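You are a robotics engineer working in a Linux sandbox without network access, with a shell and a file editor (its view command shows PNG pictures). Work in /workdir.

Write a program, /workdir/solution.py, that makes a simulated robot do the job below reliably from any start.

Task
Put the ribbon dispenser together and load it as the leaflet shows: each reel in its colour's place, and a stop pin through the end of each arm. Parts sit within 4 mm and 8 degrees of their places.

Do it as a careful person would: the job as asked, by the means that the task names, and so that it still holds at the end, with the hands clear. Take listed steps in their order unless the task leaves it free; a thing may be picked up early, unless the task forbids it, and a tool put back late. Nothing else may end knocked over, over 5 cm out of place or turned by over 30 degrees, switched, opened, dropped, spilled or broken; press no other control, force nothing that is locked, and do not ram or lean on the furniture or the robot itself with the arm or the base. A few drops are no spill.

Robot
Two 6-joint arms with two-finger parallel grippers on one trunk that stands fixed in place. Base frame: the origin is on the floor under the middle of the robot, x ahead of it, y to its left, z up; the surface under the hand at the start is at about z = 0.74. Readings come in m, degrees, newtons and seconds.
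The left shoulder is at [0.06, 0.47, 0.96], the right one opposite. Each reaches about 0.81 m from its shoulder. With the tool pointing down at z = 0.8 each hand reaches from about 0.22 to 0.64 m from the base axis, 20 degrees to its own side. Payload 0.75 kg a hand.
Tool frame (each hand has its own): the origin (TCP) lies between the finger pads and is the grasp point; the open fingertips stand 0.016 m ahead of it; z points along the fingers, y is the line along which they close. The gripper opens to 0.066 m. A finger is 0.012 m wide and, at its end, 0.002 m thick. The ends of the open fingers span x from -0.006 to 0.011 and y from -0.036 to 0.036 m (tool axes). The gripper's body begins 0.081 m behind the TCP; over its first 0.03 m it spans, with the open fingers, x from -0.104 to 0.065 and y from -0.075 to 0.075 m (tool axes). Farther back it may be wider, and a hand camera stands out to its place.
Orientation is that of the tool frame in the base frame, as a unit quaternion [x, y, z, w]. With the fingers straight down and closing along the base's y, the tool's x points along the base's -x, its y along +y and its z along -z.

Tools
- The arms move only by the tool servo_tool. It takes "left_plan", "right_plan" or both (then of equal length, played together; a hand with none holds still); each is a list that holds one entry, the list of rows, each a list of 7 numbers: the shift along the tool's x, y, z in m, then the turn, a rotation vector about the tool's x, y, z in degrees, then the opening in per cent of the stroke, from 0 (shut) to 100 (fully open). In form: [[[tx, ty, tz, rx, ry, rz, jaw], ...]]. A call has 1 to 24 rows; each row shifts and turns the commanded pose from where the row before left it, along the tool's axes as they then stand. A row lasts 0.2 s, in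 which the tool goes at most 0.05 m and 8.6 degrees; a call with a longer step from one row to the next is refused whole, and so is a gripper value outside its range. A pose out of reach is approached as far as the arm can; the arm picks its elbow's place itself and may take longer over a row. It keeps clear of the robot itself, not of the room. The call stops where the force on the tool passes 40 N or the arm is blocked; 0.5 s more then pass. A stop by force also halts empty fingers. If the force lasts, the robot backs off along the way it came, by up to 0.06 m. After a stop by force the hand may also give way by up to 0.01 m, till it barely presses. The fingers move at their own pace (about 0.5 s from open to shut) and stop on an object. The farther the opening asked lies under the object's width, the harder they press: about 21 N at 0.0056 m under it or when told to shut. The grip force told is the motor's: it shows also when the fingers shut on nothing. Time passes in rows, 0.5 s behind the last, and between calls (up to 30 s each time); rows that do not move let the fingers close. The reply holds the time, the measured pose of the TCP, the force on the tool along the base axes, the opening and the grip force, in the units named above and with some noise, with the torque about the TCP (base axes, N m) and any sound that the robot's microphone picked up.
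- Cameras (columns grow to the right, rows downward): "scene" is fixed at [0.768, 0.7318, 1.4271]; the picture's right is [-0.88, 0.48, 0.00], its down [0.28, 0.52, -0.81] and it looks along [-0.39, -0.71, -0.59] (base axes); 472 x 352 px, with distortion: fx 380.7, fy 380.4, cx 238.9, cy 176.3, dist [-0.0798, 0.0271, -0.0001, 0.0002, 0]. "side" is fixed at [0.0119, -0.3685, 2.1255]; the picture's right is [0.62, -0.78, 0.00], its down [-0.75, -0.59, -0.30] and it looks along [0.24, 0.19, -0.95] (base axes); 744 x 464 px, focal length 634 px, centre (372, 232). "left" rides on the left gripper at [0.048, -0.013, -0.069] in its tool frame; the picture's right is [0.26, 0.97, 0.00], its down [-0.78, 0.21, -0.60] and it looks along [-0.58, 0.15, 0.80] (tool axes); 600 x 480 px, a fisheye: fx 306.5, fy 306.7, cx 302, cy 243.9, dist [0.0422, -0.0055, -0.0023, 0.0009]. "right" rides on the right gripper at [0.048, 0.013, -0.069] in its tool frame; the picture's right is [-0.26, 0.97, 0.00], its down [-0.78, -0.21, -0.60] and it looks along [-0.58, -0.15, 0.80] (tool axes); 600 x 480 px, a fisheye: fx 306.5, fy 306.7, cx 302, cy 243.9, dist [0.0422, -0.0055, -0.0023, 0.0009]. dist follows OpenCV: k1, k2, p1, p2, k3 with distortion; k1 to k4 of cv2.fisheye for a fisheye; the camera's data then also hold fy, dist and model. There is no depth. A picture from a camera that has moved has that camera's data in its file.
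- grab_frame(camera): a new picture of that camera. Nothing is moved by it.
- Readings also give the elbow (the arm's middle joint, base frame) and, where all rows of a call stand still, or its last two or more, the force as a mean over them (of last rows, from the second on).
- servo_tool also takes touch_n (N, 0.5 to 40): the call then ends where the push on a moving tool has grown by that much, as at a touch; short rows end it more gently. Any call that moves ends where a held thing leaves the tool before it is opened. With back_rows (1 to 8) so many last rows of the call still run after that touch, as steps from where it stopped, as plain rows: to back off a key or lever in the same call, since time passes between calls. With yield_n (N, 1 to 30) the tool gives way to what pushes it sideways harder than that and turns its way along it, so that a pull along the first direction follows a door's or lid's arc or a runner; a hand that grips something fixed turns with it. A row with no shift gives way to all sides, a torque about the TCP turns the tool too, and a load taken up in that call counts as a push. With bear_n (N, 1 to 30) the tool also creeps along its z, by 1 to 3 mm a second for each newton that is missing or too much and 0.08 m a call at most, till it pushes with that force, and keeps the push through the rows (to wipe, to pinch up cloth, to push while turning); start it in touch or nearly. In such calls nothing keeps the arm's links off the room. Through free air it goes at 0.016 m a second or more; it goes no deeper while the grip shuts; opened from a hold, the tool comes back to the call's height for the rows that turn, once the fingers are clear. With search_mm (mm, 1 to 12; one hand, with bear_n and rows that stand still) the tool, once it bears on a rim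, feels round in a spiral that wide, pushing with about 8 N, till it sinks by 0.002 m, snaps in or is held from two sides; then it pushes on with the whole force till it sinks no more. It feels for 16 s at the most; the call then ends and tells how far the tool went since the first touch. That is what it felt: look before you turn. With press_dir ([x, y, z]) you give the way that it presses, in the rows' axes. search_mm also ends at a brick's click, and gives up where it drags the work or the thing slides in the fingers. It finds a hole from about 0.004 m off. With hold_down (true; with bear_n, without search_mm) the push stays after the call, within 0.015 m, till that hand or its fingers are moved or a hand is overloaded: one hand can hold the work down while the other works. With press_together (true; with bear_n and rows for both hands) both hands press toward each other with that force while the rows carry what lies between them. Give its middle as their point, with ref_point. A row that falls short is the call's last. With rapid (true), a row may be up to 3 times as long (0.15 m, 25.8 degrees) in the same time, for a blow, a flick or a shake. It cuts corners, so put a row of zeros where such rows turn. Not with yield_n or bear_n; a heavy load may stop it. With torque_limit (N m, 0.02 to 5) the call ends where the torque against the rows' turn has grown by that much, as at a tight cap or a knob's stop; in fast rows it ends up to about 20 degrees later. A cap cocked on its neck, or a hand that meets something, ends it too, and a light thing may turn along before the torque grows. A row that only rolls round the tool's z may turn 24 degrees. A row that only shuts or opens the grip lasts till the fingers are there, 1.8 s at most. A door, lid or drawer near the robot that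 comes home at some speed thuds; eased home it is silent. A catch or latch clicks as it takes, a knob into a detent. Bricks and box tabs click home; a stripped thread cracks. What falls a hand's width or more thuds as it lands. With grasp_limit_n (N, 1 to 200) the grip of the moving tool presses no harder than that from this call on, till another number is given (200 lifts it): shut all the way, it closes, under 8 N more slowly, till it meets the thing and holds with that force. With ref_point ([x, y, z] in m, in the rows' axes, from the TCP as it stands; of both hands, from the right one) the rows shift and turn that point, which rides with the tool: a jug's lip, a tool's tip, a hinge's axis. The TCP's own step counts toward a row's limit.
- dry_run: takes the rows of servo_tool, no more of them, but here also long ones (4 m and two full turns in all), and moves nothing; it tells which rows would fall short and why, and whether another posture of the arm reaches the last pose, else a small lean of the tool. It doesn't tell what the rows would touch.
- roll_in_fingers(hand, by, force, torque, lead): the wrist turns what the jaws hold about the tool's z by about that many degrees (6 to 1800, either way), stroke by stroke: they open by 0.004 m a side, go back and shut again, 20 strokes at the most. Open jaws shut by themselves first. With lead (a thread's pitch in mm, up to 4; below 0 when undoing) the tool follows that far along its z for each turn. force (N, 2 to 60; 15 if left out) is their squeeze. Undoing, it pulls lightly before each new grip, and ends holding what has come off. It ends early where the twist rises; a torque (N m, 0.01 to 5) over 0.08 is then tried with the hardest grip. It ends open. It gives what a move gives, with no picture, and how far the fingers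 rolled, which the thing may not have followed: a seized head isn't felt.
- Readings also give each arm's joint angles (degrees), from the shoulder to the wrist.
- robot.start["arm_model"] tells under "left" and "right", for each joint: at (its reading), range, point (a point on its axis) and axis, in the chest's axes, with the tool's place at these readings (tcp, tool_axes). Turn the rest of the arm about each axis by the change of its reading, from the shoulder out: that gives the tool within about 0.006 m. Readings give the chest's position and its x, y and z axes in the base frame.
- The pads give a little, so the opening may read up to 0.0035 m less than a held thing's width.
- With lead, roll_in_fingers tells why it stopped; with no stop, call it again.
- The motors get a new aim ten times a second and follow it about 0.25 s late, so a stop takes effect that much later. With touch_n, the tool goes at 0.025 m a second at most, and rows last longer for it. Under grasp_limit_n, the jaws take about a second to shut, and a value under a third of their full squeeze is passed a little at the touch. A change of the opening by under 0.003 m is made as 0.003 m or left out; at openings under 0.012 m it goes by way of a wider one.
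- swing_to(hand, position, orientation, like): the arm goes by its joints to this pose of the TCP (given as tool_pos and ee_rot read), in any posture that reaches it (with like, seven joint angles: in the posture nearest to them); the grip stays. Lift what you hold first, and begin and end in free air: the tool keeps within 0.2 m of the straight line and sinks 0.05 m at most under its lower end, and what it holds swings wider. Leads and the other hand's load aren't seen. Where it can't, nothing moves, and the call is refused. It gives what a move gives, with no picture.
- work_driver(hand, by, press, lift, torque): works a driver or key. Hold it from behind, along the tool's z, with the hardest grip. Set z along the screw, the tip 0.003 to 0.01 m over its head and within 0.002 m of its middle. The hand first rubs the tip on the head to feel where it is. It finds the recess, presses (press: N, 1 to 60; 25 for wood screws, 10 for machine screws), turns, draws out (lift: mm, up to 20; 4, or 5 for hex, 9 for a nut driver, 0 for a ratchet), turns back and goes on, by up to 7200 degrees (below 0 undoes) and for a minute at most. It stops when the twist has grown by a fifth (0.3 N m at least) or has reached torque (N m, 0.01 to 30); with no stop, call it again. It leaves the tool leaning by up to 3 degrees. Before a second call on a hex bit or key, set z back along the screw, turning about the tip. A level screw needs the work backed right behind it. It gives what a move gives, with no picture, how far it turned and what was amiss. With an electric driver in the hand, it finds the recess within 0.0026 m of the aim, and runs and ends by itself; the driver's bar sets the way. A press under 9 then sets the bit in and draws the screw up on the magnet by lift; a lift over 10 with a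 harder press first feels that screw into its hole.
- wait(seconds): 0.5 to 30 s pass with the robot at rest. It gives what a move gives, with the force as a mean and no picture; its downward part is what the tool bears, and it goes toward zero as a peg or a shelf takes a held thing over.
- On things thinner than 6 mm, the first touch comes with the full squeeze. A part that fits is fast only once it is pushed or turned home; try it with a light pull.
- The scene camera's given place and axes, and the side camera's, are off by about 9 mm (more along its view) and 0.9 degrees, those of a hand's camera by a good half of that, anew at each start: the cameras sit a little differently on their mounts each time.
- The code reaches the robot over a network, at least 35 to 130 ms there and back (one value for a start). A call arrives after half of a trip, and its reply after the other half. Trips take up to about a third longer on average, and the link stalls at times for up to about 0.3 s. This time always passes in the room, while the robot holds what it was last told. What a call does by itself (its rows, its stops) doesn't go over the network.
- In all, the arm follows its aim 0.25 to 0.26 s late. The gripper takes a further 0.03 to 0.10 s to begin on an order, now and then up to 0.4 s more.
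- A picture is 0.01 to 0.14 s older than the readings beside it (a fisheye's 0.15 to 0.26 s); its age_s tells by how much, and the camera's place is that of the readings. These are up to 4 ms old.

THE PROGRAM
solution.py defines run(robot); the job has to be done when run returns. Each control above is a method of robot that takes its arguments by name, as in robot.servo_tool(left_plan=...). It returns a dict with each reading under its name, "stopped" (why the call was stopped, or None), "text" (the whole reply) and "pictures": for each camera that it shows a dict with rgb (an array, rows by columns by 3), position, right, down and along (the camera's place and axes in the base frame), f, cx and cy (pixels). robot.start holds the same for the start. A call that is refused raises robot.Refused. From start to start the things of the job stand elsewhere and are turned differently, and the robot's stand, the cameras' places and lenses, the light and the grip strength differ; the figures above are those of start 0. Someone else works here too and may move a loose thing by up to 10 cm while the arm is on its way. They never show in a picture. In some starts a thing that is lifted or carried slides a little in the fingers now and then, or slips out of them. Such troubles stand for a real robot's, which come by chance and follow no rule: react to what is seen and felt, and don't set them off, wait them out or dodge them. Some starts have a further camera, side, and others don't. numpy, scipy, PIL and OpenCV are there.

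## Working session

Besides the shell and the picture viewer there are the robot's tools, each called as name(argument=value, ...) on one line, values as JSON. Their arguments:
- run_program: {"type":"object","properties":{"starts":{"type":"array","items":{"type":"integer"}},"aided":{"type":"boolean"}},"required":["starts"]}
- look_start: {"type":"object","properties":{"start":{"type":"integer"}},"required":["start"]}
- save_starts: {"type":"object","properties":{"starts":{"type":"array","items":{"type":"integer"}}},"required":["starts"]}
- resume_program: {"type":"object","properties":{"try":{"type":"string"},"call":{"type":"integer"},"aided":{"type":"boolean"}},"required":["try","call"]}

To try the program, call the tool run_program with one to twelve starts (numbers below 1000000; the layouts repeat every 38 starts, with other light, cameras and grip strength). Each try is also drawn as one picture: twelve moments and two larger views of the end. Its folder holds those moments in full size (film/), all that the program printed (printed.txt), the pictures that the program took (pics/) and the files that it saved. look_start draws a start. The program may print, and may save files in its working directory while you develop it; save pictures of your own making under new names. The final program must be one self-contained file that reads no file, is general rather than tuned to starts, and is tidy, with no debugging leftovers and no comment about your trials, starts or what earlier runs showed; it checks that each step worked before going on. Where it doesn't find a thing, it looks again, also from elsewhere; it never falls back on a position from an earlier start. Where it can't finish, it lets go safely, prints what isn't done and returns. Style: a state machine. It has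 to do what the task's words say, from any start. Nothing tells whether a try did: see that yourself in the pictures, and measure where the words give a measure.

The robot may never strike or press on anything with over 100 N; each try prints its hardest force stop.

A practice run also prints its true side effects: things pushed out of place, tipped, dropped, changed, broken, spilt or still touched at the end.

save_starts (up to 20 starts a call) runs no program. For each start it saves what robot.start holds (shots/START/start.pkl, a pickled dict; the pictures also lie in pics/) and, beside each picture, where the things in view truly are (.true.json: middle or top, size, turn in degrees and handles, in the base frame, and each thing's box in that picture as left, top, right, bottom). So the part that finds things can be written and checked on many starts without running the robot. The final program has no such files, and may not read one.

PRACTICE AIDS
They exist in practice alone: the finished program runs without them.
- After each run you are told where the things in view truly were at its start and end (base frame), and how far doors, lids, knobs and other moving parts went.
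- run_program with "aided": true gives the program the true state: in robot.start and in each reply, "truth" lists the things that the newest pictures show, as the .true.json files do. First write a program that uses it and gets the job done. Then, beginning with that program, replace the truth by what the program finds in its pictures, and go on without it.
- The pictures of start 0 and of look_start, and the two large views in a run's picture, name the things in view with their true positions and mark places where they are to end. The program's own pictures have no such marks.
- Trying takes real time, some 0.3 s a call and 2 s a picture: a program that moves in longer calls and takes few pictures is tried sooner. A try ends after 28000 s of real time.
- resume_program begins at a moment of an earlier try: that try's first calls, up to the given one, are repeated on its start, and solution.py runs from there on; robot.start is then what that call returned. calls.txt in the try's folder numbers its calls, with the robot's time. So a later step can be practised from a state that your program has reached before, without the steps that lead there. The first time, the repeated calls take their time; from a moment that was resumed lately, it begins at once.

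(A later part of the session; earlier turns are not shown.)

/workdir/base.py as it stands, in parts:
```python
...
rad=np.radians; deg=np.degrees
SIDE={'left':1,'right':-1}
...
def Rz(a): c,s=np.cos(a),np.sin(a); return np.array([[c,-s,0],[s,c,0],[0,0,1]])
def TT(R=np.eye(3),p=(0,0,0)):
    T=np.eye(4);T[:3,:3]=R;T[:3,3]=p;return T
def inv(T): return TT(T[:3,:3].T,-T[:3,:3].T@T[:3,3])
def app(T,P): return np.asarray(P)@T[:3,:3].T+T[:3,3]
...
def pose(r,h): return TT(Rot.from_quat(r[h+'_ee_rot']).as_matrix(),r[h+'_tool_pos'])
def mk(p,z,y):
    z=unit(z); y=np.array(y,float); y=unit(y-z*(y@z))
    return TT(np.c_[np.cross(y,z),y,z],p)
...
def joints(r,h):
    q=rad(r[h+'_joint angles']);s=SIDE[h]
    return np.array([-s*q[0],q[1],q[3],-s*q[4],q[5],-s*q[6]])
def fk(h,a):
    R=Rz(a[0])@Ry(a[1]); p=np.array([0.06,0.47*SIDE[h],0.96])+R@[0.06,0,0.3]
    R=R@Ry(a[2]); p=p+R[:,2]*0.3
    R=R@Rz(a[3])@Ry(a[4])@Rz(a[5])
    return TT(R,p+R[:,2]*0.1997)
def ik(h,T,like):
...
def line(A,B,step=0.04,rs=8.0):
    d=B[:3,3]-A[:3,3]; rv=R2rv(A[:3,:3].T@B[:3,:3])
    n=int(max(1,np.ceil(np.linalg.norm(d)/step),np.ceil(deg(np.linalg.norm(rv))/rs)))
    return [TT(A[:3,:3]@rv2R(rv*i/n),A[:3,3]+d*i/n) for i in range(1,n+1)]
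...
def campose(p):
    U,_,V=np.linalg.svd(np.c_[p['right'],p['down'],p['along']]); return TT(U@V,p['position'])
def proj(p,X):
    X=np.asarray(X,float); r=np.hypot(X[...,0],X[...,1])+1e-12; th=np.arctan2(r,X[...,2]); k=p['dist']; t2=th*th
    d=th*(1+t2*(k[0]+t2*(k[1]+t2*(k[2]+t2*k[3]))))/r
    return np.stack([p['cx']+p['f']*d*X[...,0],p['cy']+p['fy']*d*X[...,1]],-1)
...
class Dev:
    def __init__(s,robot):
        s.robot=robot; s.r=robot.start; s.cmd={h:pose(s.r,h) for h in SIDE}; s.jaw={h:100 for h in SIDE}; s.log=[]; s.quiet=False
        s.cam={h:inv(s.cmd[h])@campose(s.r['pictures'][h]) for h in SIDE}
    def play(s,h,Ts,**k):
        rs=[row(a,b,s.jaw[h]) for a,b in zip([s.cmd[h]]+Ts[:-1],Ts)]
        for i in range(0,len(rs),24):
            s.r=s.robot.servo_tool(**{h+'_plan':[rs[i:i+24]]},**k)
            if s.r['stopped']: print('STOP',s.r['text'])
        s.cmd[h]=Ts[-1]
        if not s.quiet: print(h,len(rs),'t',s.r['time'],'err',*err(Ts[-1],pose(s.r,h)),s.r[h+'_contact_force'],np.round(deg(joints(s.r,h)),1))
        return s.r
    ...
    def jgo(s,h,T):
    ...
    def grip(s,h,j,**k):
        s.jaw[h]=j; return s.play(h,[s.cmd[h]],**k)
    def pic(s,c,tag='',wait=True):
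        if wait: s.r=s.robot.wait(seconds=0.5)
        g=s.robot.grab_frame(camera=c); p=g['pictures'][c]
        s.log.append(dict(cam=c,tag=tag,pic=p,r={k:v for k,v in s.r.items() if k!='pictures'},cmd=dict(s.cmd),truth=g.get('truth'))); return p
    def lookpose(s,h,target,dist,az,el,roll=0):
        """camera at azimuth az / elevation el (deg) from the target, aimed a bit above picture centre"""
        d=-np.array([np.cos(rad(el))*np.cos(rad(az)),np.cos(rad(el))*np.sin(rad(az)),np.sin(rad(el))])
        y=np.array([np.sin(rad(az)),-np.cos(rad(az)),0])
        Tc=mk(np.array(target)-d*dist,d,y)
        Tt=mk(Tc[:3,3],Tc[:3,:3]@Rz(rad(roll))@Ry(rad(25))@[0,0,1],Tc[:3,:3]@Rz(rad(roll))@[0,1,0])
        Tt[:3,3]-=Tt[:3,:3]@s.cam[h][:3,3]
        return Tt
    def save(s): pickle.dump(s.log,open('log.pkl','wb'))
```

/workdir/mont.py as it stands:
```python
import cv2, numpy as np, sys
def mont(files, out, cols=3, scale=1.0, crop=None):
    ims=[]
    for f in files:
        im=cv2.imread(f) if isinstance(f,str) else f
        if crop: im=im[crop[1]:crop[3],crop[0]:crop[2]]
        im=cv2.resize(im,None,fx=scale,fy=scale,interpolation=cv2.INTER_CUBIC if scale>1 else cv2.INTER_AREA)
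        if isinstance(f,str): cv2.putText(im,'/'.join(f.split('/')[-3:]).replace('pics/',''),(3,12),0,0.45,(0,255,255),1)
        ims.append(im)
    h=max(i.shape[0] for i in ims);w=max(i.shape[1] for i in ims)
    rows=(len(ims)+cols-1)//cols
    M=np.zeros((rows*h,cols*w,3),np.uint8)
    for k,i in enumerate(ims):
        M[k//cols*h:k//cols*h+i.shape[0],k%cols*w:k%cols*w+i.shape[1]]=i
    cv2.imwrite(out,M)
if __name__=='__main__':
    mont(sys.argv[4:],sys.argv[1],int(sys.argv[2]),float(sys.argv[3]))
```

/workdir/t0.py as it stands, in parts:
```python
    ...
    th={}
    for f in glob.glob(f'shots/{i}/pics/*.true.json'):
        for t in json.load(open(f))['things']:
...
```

```bash
cd /workdir
cat > t5.py <<'E'
from ba import *
from mont import mont
import json,glob
def gproj(p,X):
    if p.get('model')=='fisheye': return proj(p,X)
    x=X[...,:2]/np.maximum(X[...,2:],1e-3); r2=(x*x).sum(-1,keepdims=True); k=p.get('dist',[0]*5)
    x=x*(1+k[0]*np.minimum(r2,1)+k[1]*np.minimum(r2,1)**2); return x*[p['f'],p.get('fy',p['f'])]+[p['cx'],p['cy']]
def ortho(p,z=0.75):
    Y,X=np.meshgrid(np.arange(0.6,-0.6,-0.0025),np.arange(0.95,0.1,-0.0025))
    uv=gproj(p,app(inv(campose(p)),np.stack([X,Y,0*X+z],-1))).astype(np.float32)
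    return cv2.remap(p['rgb'][...,::-1],uv[...,0],uv[...,1],cv2.INTER_LINEAR)
ims=[]
for i in (0,2,4,6,8,10,12,13,14,16,20,21,30,34,36,37):
    s=pickle.load(open(f'shots/{i}/start.pkl','rb'))['pictures']
    a,b,c=ortho(s['left']),ortho(s['right']),ortho(s['side'])
    im=a.copy(); im[:,240:]=b[:,240:]; o=b.copy(); o[:,240:]=a[:,240:]
    for alt in (o,c):
        m=im.max(2)<60; im[m]=alt[m]
    for x in np.arange(0.2,0.95,0.1): cv2.line(im,(0,int((0.95-x)/.0025+.5)),(480,int((0.95-x)/.0025+.5)),(255,255,255),1)
    for y in np.arange(-.5,.6,0.1): cv2.line(im,(int((0.6-y)/.0025+.5),0),(int((0.6-y)/.0025+.5),340),(255,255,255) if abs(y)>.01 else (0,0,255),1)
    cv2.putText(im,str(i),(3,22),0,0.8,(0,255,255),2); ims.append(im)
mont(ims,'v/a.png',4,1)
for i in range(38):
    s=pickle.load(open(f'shots/{i}/start.pkl','rb'))
    th={}
    for f in glob.glob(f'shots/{i}/pics/*.true.json'):
        for t in json.load(open(f))['things']: th[(t['name'],tuple(t['centre']))]=t
    th=list(th.values())
    R=np.array([t['centre'] for t in th if 'ribbon' in t['name']]);P=np.array([t['centre'] for t in th if 'stop' in t['name']])
    print(i,'Lreel x%.2f..%.2f y%.2f..%.2f'%(*np.sort(R[R[:,1]>0,0])[[0,-1]],*np.sort(R[R[:,1]>0,1])[[0,-1]]),'Rreel x%.2f..%.2f y%.2f..%.2f'%(*np.sort(R[R[:,1]<0,0])[[0,-1]],*np.sort(R[R[:,1]<0,1])[[0,-1]]),'pin',P[np.argmax(P[:,1]),:2],'scene',s['pictures']['scene']['position'].round(1),[ (t['centre'],t['size']) for t in th if 'board' in t['name']] or '')
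E
python3 t5.py
```

```text
0 Lreel x0.28..0.39 y0.24..0.42 Rreel x0.30..0.39 y-0.36..-0.19 pin [ 0.52  -0.197] scene [0.8 0.7 1.4] 
1 Lreel x0.31..0.41 y0.27..0.45 Rreel x0.30..0.39 y-0.37..-0.19 pin [ 0.528 -0.209] scene [0.3 1.2 1.6] 
2 Lreel x0.30..0.41 y0.26..0.43 Rreel x0.31..0.41 y-0.37..-0.20 pin [ 0.53 -0.21] scene [0.1 0.8 1.4] 
3 Lreel x0.31..0.39 y0.26..0.43 Rreel x0.31..0.39 y-0.37..-0.20 pin [ 0.53 -0.21] scene [0.6 0.7 1.6] 
4 Lreel x0.34..0.43 y0.17..0.34 Rreel x0.36..0.45 y-0.46..-0.29 pin [ 0.591 -0.307] scene [-0.  -0.6  1.7] 
5 Lreel x0.29..0.39 y0.28..0.46 Rreel x0.31..0.41 y-0.38..-0.20 pin [ 0.535 -0.207] scene [0.4 0.7 1.5] 
6 Lreel x0.31..0.40 y0.19..0.36 Rreel x0.32..0.41 y-0.47..-0.30 pin [ 0.542 -0.303] scene [0.7 0.6 1.6] 
7 Lreel x0.30..0.39 y0.28..0.45 Rreel x0.30..0.40 y-0.34..-0.16 pin [ 0.541 -0.198] scene [0.6 0.7 1.6] 
8 Lreel x0.40..0.51 y0.23..0.41 Rreel x0.41..0.50 y-0.41..-0.23 pin [ 0.638 -0.255] scene [0.  0.3 1.7] 
9 Lreel x0.29..0.38 y0.21..0.39 Rreel x0.31..0.39 y-0.42..-0.25 pin [ 0.53 -0.26] scene [0.4 0.7 1.6] 
10 Lreel x0.37..0.46 y0.20..0.37 Rreel x0.35..0.45 y-0.43..-0.25 pin [ 0.578 -0.258] scene [0.4 0.8 1.5] 
11 Lreel x0.26..0.39 y0.26..0.43 Rreel x0.31..0.42 y-0.37..-0.20 pin [ 0.53 -0.21] scene [0.3 0.8 1.5] 
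12 Lreel x0.32..0.43 y0.16..0.33 Rreel x0.35..0.44 y-0.47..-0.29 pin [ 0.578 -0.311] scene [0.9 0.5 1.7] 
13 Lreel x0.30..0.39 y0.29..0.46 Rreel x0.30..0.46 y-0.40..-0.21 pin [ 0.522 -0.206] scene [0.4 0.8 1.5] 
14 Lreel x0.31..0.40 y0.24..0.41 Rreel x0.30..0.45 y-0.43..-0.26 pin [ 0.527 -0.257] scene [0.7 0.5 1.7] 
15 Lreel x0.30..0.39 y0.20..0.37 Rreel x0.29..0.38 y-0.41..-0.24 pin [ 0.523 -0.255] scene [0.6 0.7 1.5] 
16 Lreel x0.30..0.40 y0.26..0.44 Rreel x0.31..0.40 y-0.36..-0.19 pin [ 0.54  -0.205] scene [0.9 0.8 1.9] 
17 Lreel x0.30..0.39 y0.25..0.42 Rreel x0.30..0.38 y-0.36..-0.19 pin [ 0.519 -0.202] scene [0.8 0.5 1.7] 
18 Lreel x0.29..0.40 y0.25..0.42 Rreel x0.30..0.46 y-0.36..-0.19 pin [ 0.528 -0.21 ] scene [-0.3  0.5  1.5] 
19 Lreel x0.30..0.41 y0.20..0.38 Rreel x0.30..0.39 y-0.40..-0.23 pin [ 0.527 -0.248] scene [0.7 0.6 1.6] 
20 Lreel x0.38..0.49 y0.26..0.44 Rreel x0.41..0.49 y-0.37..-0.20 pin [ 0.63 -0.21] scene [0.3 0.8 1.5] 
21 Lreel x0.29..0.38 y0.16..0.33 Rreel x0.30..0.39 y-0.46..-0.28 pin [ 0.527 -0.305] scene [0.8 0.7 1.4] 
22 Lreel x0.32..0.41 y0.28..0.46 Rreel x0.30..0.40 y-0.35..-0.18 pin [ 0.537 -0.203] scene [-0.3  0.4  1.5] 
23 Lreel x0.30..0.39 y0.26..0.44 Rreel x0.29..0.38 y-0.36..-0.19 pin [ 0.515 -0.2  ] scene [0.6 0.5 1.7] 
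24 Lreel x0.30..0.40 y0.22..0.39 Rreel x0.30..0.41 y-0.41..-0.24 pin [ 0.523 -0.256] scene [-0.1 -0.3  1.7] 
25 Lreel x0.29..0.39 y0.26..0.44 Rreel x0.29..0.38 y-0.37..-0.20 pin [ 0.518 -0.21 ] scene [0.3 0.8 1.5] [([0.414, -0.286, 0.749], [0.24, 0.3, 0.018])]
26 Lreel x0.30..0.41 y0.14..0.32 Rreel x0.29..0.40 y-0.44..-0.26 pin [ 0.537 -0.3  ] scene [ 0.1 -0.6  1.7] 
27 Lreel x0.29..0.38 y0.17..0.35 Rreel x0.32..0.41 y-0.46..-0.28 pin [ 0.544 -0.353] scene [0.7 1.  1.7] [([0.438, -0.375, 0.749], [0.24, 0.3, 0.018])]
28 Lreel x0.27..0.38 y0.25..0.42 Rreel x0.31..0.40 y-0.36..-0.19 pin [ 0.536 -0.2  ] scene [0.8 0.4 1.7] 
29 Lreel x0.35..0.44 y0.25..0.43 Rreel x0.34..0.44 y-0.36..-0.18 pin [ 0.58  -0.211] scene [-0.   1.1  1.5] 
30 Lreel x0.40..0.49 y0.20..0.37 Rreel x0.39..0.48 y-0.41..-0.24 pin [ 0.617 -0.252] scene [0.3 0.8 1.4] 
31 Lreel x0.29..0.39 y0.28..0.46 Rreel x0.31..0.41 y-0.37..-0.20 pin [ 0.53 -0.21] scene [0.8 1.  1.8] 
32 Lreel x0.30..0.39 y0.23..0.41 Rreel x0.29..0.42 y-0.45..-0.26 pin [ 0.517 -0.255] scene [0.6 0.8 1.5] 
33 Lreel x0.28..0.39 y0.26..0.44 Rreel x0.31..0.40 y-0.38..-0.20 pin [ 0.532 -0.202] scene [0.7 1.  1.7] 
34 Lreel x0.30..0.38 y0.15..0.32 Rreel x0.30..0.40 y-0.47..-0.30 pin [ 0.525 -0.299] scene [0.7 0.5 1.6] 
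35 Lreel x0.31..0.41 y0.23..0.41 Rreel x0.30..0.41 y-0.43..-0.26 pin [ 0.528 -0.258] scene [0.8 0.4 1.7] 
36 Lreel x0.35..0.45 y0.28..0.46 Rreel x0.32..0.43 y-0.36..-0.18 pin [ 0.571 -0.196] scene [0.2 0.8 1.5] 
37 Lreel x0.33..0.44 y0.27..0.44 Rreel x0.36..0.44 y-0.37..-0.20 pin [ 0.58 -0.21] scene [0.8 0.7 1.6] 
```

View /workdir/v/a.png

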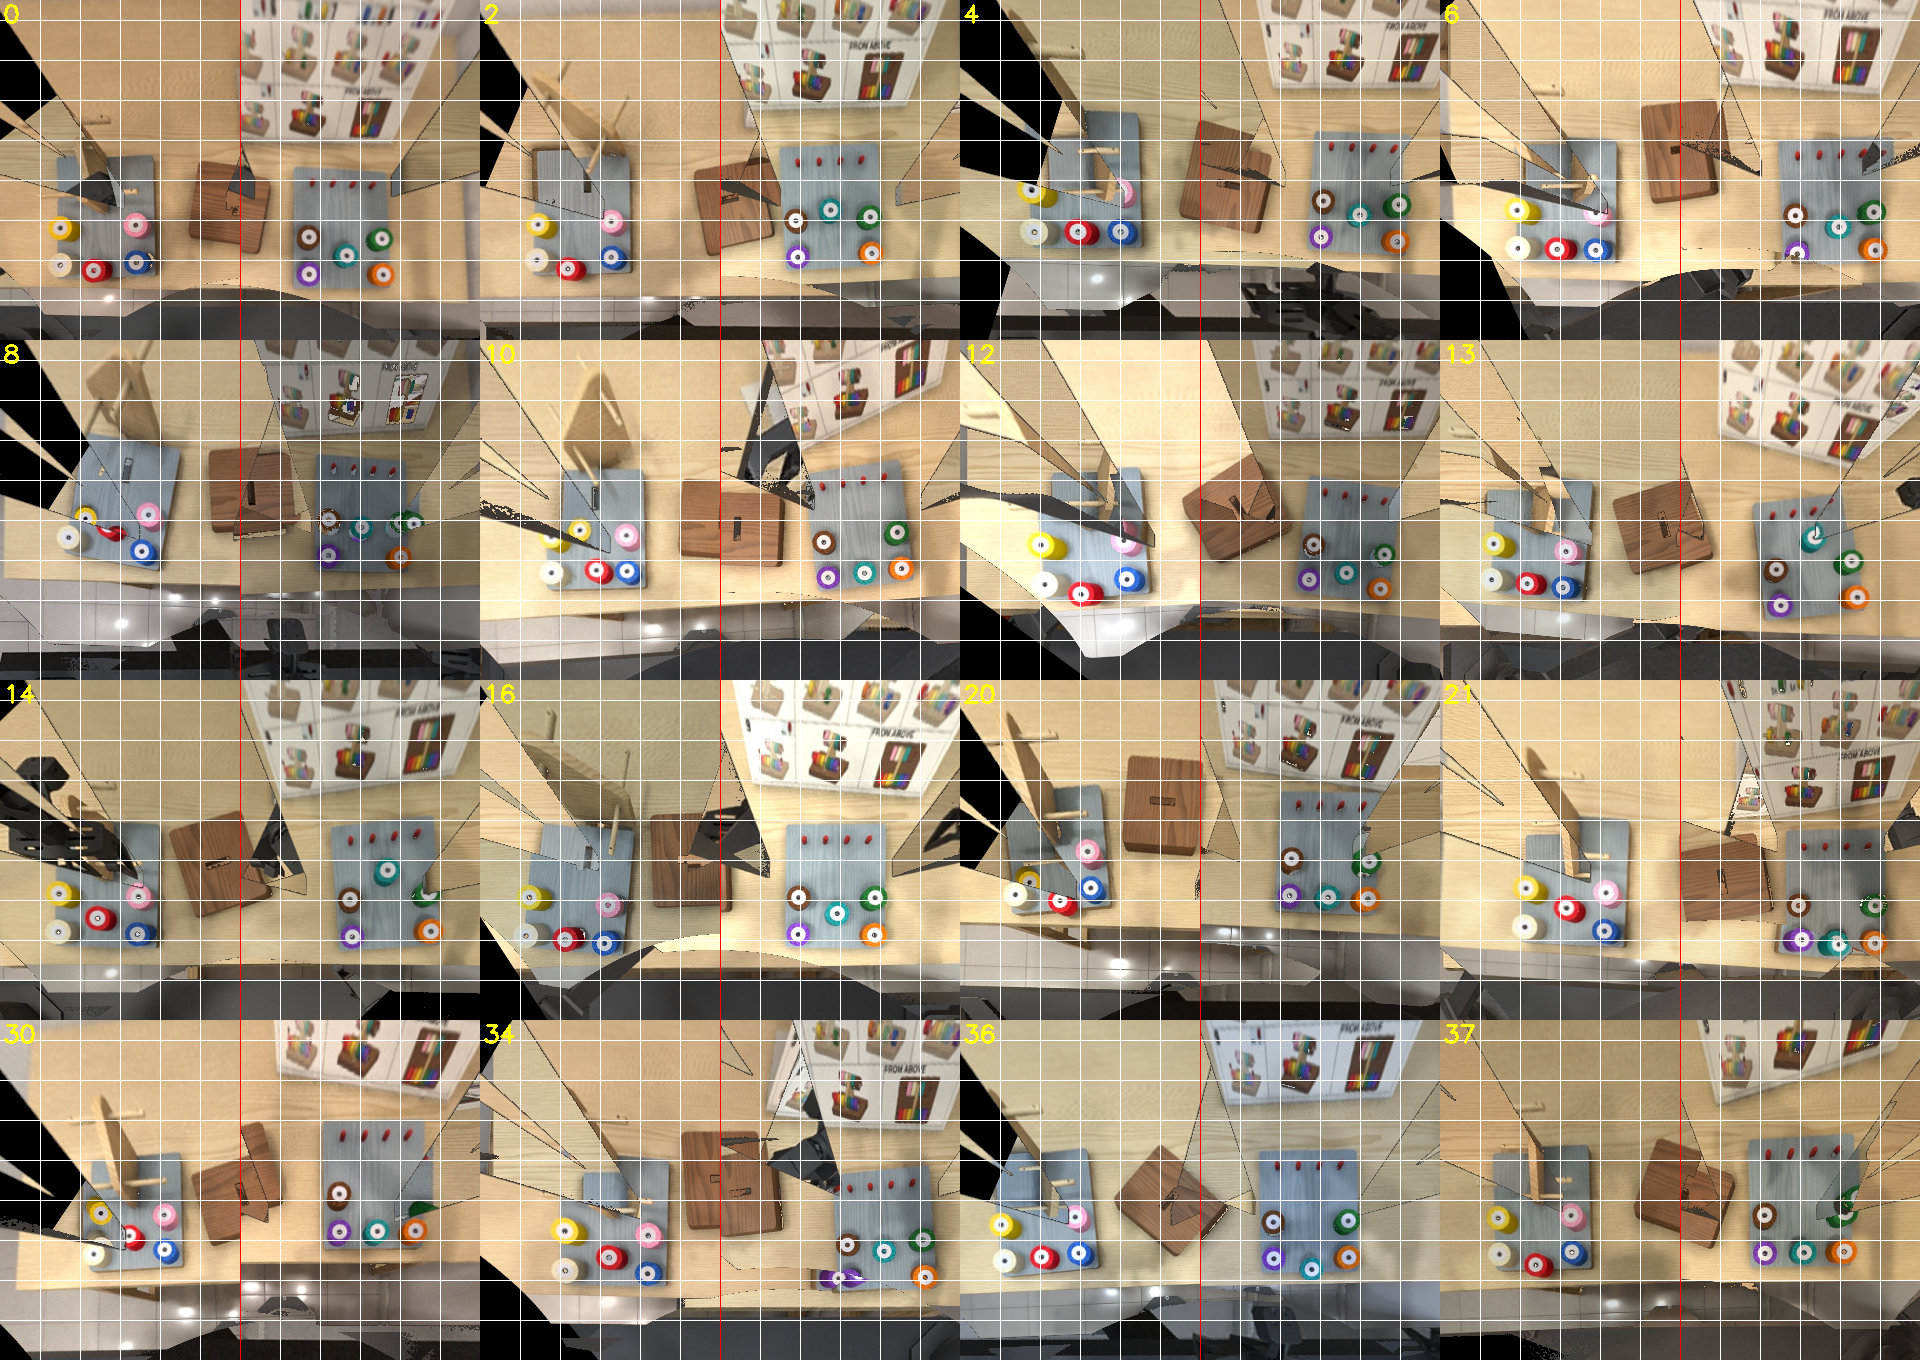

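```bash
cd /workdir
cat > solution.py <<'E'
import sys; sys.path.insert(0,'/workdir')
from base import *
def run(robot):
    d=Dev(robot); d.quiet=True
    d.jgo('left',mk([0.33,0.3,1.0],[0,0,-1],[0,1,0]))
    P=np.array([0.36,-0.06,0.92])
    d.jgo('right',mk(P,[0,0,-1],[0,1,0]))
    d.jgo('left',mk([0.36,0.16,0.96],[0,-1,-0.1],[1,0,0])@TT(Rz(0),[0,0,0]) if 0 else d.lookpose('left',P+[0,0,0.08],0.26,90,5))
    for yaw in (0,45,90,135,180,-90):
        d.jgo('right',TT(Rz(rad(yaw))@mk(P,[0,0,-1],[0,1,0])[:3,:3],P)); d.pic('left','g%d'%yaw)
        if yaw in (0,90):
            d.grip('right',0); d.pic('left','g%d'%yaw); d.grip('right',100)
    d.jgo('right',mk([0.3,-0.3,1.05],[0,0,-1],[0,1,0]))
    d.jgo('left',mk([0.5,0.3,1.1],[1,0.1,0.0],[0,1,0]))
    d.jgo('right',mk([0.5,-0.45,1.2],[1,0,0.3],[0,1,0]))
    for j in (100,75,50,30,15,0):
        for h in SIDE:
            d.grip(h,j); d.pic(h,'f%d'%j)
    d.grip('left',100)
    d.save()
    rec=[]
    T=mk([0.4,0.12,0.92],[0.2,-0.85,-0.45],[1,0.2,0]); d.jgo('left',T); a0=ik('left',T,joints(d.r,'left')); print(deg(a0))
    def step(a):
        d.play('left',[fk('left',a)]); rec.append((d.r['time'],a,ik('left',pose(d.r,'left'),a),joints(d.r,'left'),d.r['left_contact_force']))
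    for k in range(6): step(a0)
    for seq in (list(np.arange(0.25,3.01,0.25))+[3]*3+list(np.arange(2.75,-0.01,-0.25))+[0]*3, [1,1,2,2,3,3,2,2,1,1,0,0]):
        for s in seq: step(a0+rad(s))
    pickle.dump(rec,open('rec.pkl','wb'))
E
```

```text
(no output)
```

run_program(starts=[1])

```text
start 1: the program ran to its end; ended at 119 s after 119 calls; force stops 0; side effects: none; picture: runs/006_start1/film.png
truly, at the start (base frame, m): dispenser foot middle [0.46, 0.015, 0.754], turned -108.0 degrees; dispenser upright middle [0.509, 0.349, 0.81], turned -95.0 degrees; ribbon reel middle [0.407, 0.444, 0.77], turned -95.0 degrees; ribbon reel middle [0.3, -0.364, 0.77], turned -92.0 degrees; ribbon reel middle [0.344, 0.372, 0.77], turned 47.0 degrees; ribbon reel middle [0.384, -0.366, 0.77], turned -92.0 degrees; ribbon reel middle [0.308, 0.28, 0.77], turned -95.0 degrees; ribbon reel middle [0.305, -0.192, 0.77], turned -92.0 degrees; ribbon reel middle [0.323, 0.451, 0.77], turned -95.0 degrees; ribbon reel middle [0.392, 0.273, 0.77], turned -95.0 degrees; ribbon reel middle [0.348, -0.281, 0.77], turned -135.0 degrees; ribbon reel middle [0.389, -0.194, 0.77], turned -92.0 degrees; stop pin middle [0.528, -0.209, 0.761], turned -92.0 degrees; stop pin middle [0.526, -0.259, 0.761], turned -92.0 degrees; stop pin middle [0.525, -0.309, 0.761], turned -92.0 degrees; stop pin middle [0.524, -0.359, 0.761], turned -92.0 degrees
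truly, at the end (base frame, m): dispenser foot middle [0.46, 0.015, 0.754], turned -108.0 degrees; dispenser upright middle [0.509, 0.349, 0.81], turned -95.0 degrees; ribbon reel middle [0.407, 0.444, 0.77], turned -95.0 degrees; ribbon reel middle [0.3, -0.364, 0.77], turned -92.0 degrees; ribbon reel middle [0.344, 0.372, 0.77], turned 47.0 degrees; ribbon reel middle [0.384, -0.366, 0.77], turned -92.0 degrees; ribbon reel middle [0.308, 0.28, 0.77], turned -95.0 degrees; ribbon reel middle [0.305, -0.192, 0.77], turned -92.0 degrees; ribbon reel middle [0.323, 0.451, 0.77], turned -95.0 degrees; ribbon reel middle [0.392, 0.273, 0.77], turned -95.0 degrees; ribbon reel middle [0.348, -0.281, 0.77], turned -135.0 degrees; ribbon reel middle [0.389, -0.194, 0.77], turned -92.0 degrees; stop pin middle [0.528, -0.209, 0.761], turned -92.0 degrees; stop pin middle [0.526, -0.259, 0.761], turned -92.0 degrees; stop pin middle [0.525, -0.309, 0.761], turned -92.0 degrees; stop pin middle [0.524, -0.359, 0.761], turned -92.0 degrees
[ -30.62462371   16.53061426  120.36934419 -102.04639557   40.94303027
  132.14321704]
```

```bash
cd /workdir; cat > t6.py <<'E'
from ba import *
from mont import mont
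L=pickle.load(open('runs/006_start1/log.pkl','rb')); rec=pickle.load(open('runs/006_start1/rec.pkl','rb'))
a0=rec[0][1]
for t,a,m,j,F in rec[::1]: print('%.1f %.2f'%(t,deg(a-a0)[0]),' '.join('%5.2f'%v for v in deg(m-a)))
def ortho(p,Tc,To,x0,x1,y0,y1,res):
    X,Y=np.meshgrid(np.arange(x0,x1,res),np.arange(y1,y0,-res))
    P=app(inv(Tc)@To,np.stack([X,Y,0*X],-1)); uv=proj(p,P).astype(np.float32)
    return cv2.remap(p['rgb'][...,::-1],uv[...,0],uv[...,1],cv2.INTER_CUBIC)
ims=[]
for l in [L[i] for i in (0,1,3,4,6,7)]:
    T=pose(l['r'],'right'); C=campose(l['pic']); n=app(inv(T),C[:3,3])
    k=int(abs(n[1])>abs(n[0])); N=np.zeros(3); N[k]=np.sign(n[k])
    To=T@mk([0,0,0],N,[0,0,-1])
    im=ortho(l['pic'],C,To,-0.12,0.12,-0.04,0.26,0.0004)
    im=(255*(im/255.)**0.55).astype(np.uint8)
    for k in range(0,16): cv2.line(im,(k*50,0),(k*50,750),(255,0,0) if k!=6 else (0,0,255),1); cv2.line(im,(0,k*50),(600,k*50),(255,0,0) if k!=13 else (0,0,255),1)
    cv2.putText(im,'cam '+str((n*1000).round())+' right='+str((T[:3,:3].T@To[:3,0]).round()),(3,20),0,0.6,(0,255,255),2); ims.append(im)
mont(ims,'v/a.png',3,1)
E
python3 t6.py
```

```text
81.0 0.00 -0.64 -0.45  0.46 -0.60 -0.14 -0.08
81.8 0.00 -0.58 -0.40  0.39 -0.52 -0.01 -0.16
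82.5 0.00 -0.57 -0.39  0.35 -0.47 -0.00 -0.22
83.4 0.00 -0.62 -0.43  0.40 -0.69 -0.13  0.02
84.2 0.00 -0.58 -0.43  0.38 -0.62 -0.10 -0.03
85.0 0.00 -0.57 -0.42  0.36 -0.61 -0.10 -0.04
85.8 0.25 -0.62 -0.50  0.17 -0.79 -0.03  0.17
86.6 0.50 -0.52 -0.32 -0.20 -0.46  0.18 -0.10
87.4 0.75 -0.32 -0.29 -0.42 -0.62  0.23 -0.08
88.2 1.00 -0.54 -0.40 -0.47 -0.60  0.11  0.11
89.1 1.25 -0.48 -0.32 -0.67 -0.14 -0.02 -0.21
89.9 1.50 -0.53 -0.40 -0.53 -0.44  0.06 -0.00
90.7 1.75 -0.55 -0.28 -0.66 -0.17 -0.05 -0.07
91.5 2.00 -0.61 -0.31 -0.52 -0.60  0.01  0.19
92.3 2.25 -0.59 -0.23 -0.55 -0.79  0.38  0.33
93.2 2.50 -0.47 -0.48 -0.53 -0.39  0.23 -0.02
94.0 2.75 -0.56 -0.51 -0.64 -0.20  0.03 -0.10
94.8 3.00 -0.60 -0.47 -0.31 -0.56  0.16  0.13
95.6 3.00 -0.44 -0.33 -0.35 -0.37  0.26  0.10
96.4 3.00 -0.42 -0.32 -0.38 -0.26  0.28  0.10
97.2 3.00 -0.42 -0.30 -0.38 -0.27  0.28  0.12
98.1 2.75 -0.15 -0.07 -0.03 -0.04  0.06 -0.39
99.0 2.50  0.11  0.17  0.01  0.08  0.26 -0.55
99.8 2.25  0.08  0.41  0.23 -0.04  0.12 -0.43
100.6 2.00  0.14  0.61  0.40 -0.00  0.19 -0.07
101.4 1.75  0.27  0.73  0.42  0.01  0.35 -0.21
102.3 1.50  0.24  0.77  0.32  0.13  0.31 -0.16
103.1 1.25  0.22  0.79  0.56 -0.36  0.38  0.04
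103.9 1.00  0.38  0.73  0.40  0.28  0.52 -0.38
104.7 0.75  0.30  0.86  0.36 -0.01  0.42 -0.34
105.5 0.50  0.13  0.66  0.52 -0.03  0.07 -0.14
106.3 0.25  0.32  0.88  0.37  0.10  0.37 -0.06
107.1 0.00  0.29  0.80  0.42  0.01  0.50  0.06
107.9 0.00  0.24  0.74  0.37  0.07  0.34 -0.03
108.7 0.00  0.24  0.74  0.39 -0.03  0.33 -0.02
109.6 0.00  0.30  0.79  0.34 -0.05  0.55  0.15
110.4 1.00 -0.51 -0.29 -0.68 -0.06  0.16 -0.75
111.2 1.00 -0.47 -0.28 -0.56 -0.18  0.21 -0.56
112.0 2.00 -0.55 -0.65 -0.48 -0.52  0.03 -0.26
112.8 2.00 -0.56 -0.64 -0.40 -0.62  0.04 -0.14
113.6 3.00 -0.46 -0.52 -0.59 -0.32  0.06 -0.55
114.4 3.00 -0.43 -0.48 -0.52 -0.33  0.11 -0.38
115.2 2.00  0.32  0.53  0.53 -0.23  0.58  0.19
116.0 2.00  0.20  0.50  0.49 -0.49  0.44  0.17
116.8 1.00  0.26  0.93  0.29  0.10  0.43  0.05
117.6 1.00  0.22  0.87  0.13  0.19  0.26 -0.22
118.5 0.00  0.38  0.97  0.06  0.44  0.41 -0.34
119.3 0.00  0.41  1.00 -0.04  0.46  0.49 -0.21
```

View /workdir/v/a.png

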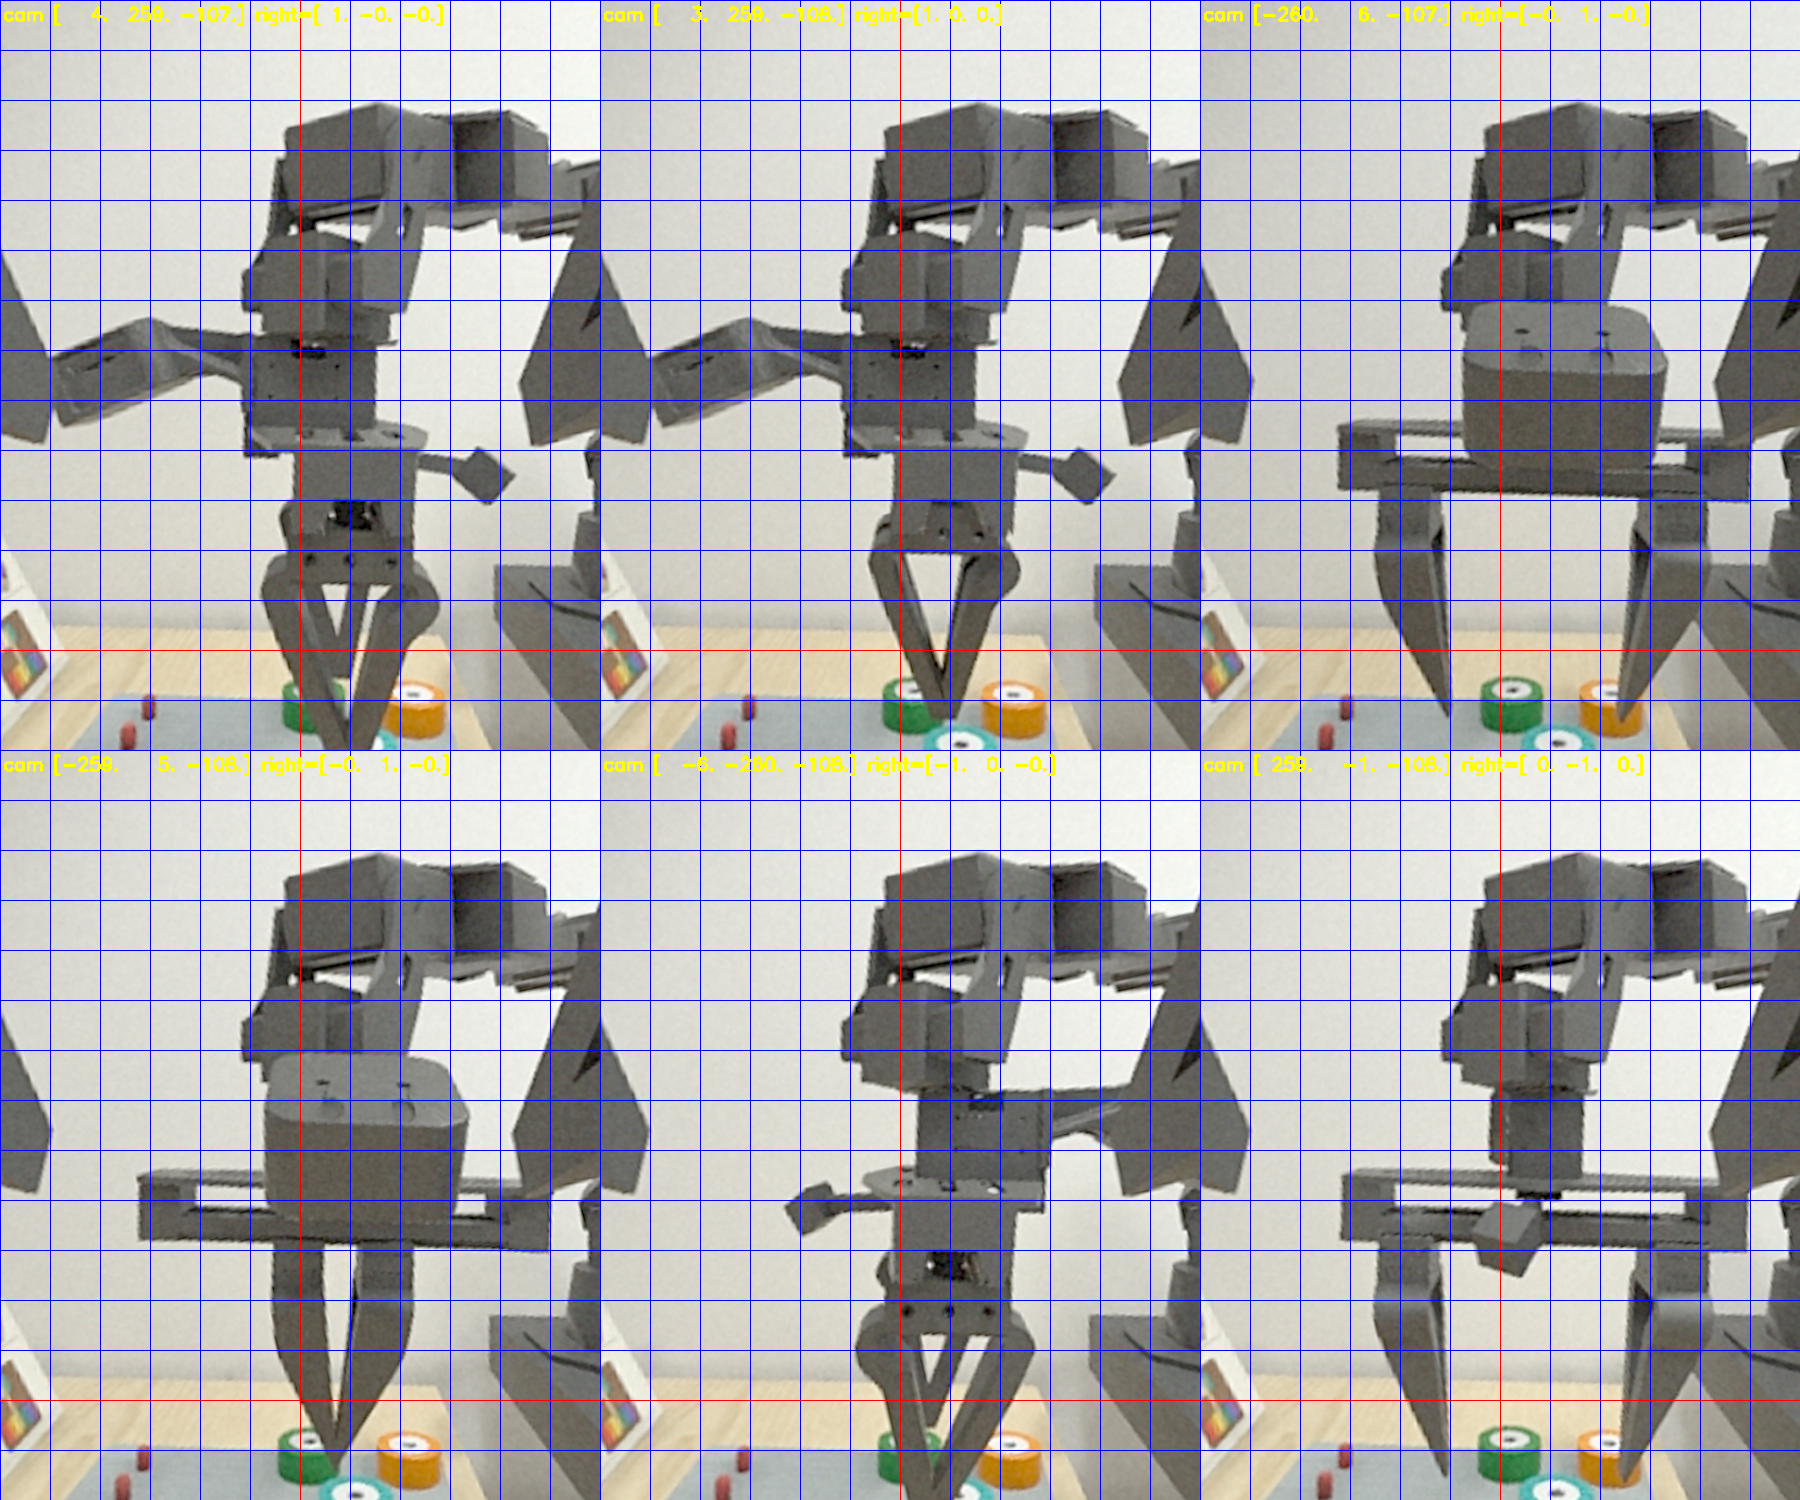

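```bash
cd /workdir
cat > t7.py <<'E'
from ba import *
from mont import mont
L=pickle.load(open('runs/006_start1/log.pkl','rb'))
ims=[]
for l in L[8:]:
    if l['tag'] in ('f100','f30'): ims.append(np.ascontiguousarray((255*(l['pic']['rgb'][130:400,100:500,::-1]/255.)**0.6).astype(np.uint8)))
mont(ims,'v/a.png',2,2)
for h in SIDE:
    M=[]
    for i in range(38):
        s=pickle.load(open(f'shots/{i}/start.pkl','rb')); m=s['arm_model'][h]
        T=TT(np.array(m['tool_axes']).T,np.array(m['tcp'])+s['chest position']); M.append(inv(T)@campose(s['pictures'][h]))
    M=np.array(M); print(M.mean(0).round(4),M.std(0).round(4)[:3,3],sep='\n')
print([l['r'][l['cam']+'_gripper_width'] for l in L[8:]])
E
python3 t7.py
```

```text
[[ 0.2556 -0.7759 -0.5767  0.0479]
 [ 0.9668  0.2051  0.1526 -0.0126]
 [-0.     -0.5965  0.8026 -0.0705]
 [ 0.      0.      0.      1.    ]]
[0.0003 0.0002 0.0003]
[[-0.2563 -0.7758 -0.5766  0.0478]
 [ 0.9666 -0.2057 -0.1529  0.0127]
 [ 0.     -0.5965  0.8026 -0.0688]
 [ 0.      0.      0.      1.    ]]
[0.0006 0.0007 0.0002]
[0.0661, 0.0661, 0.0499, 0.0499, 0.0331, 0.0331, 0.02, 0.02, 0.0099, 0.0099, 0.0, 0.0]
```

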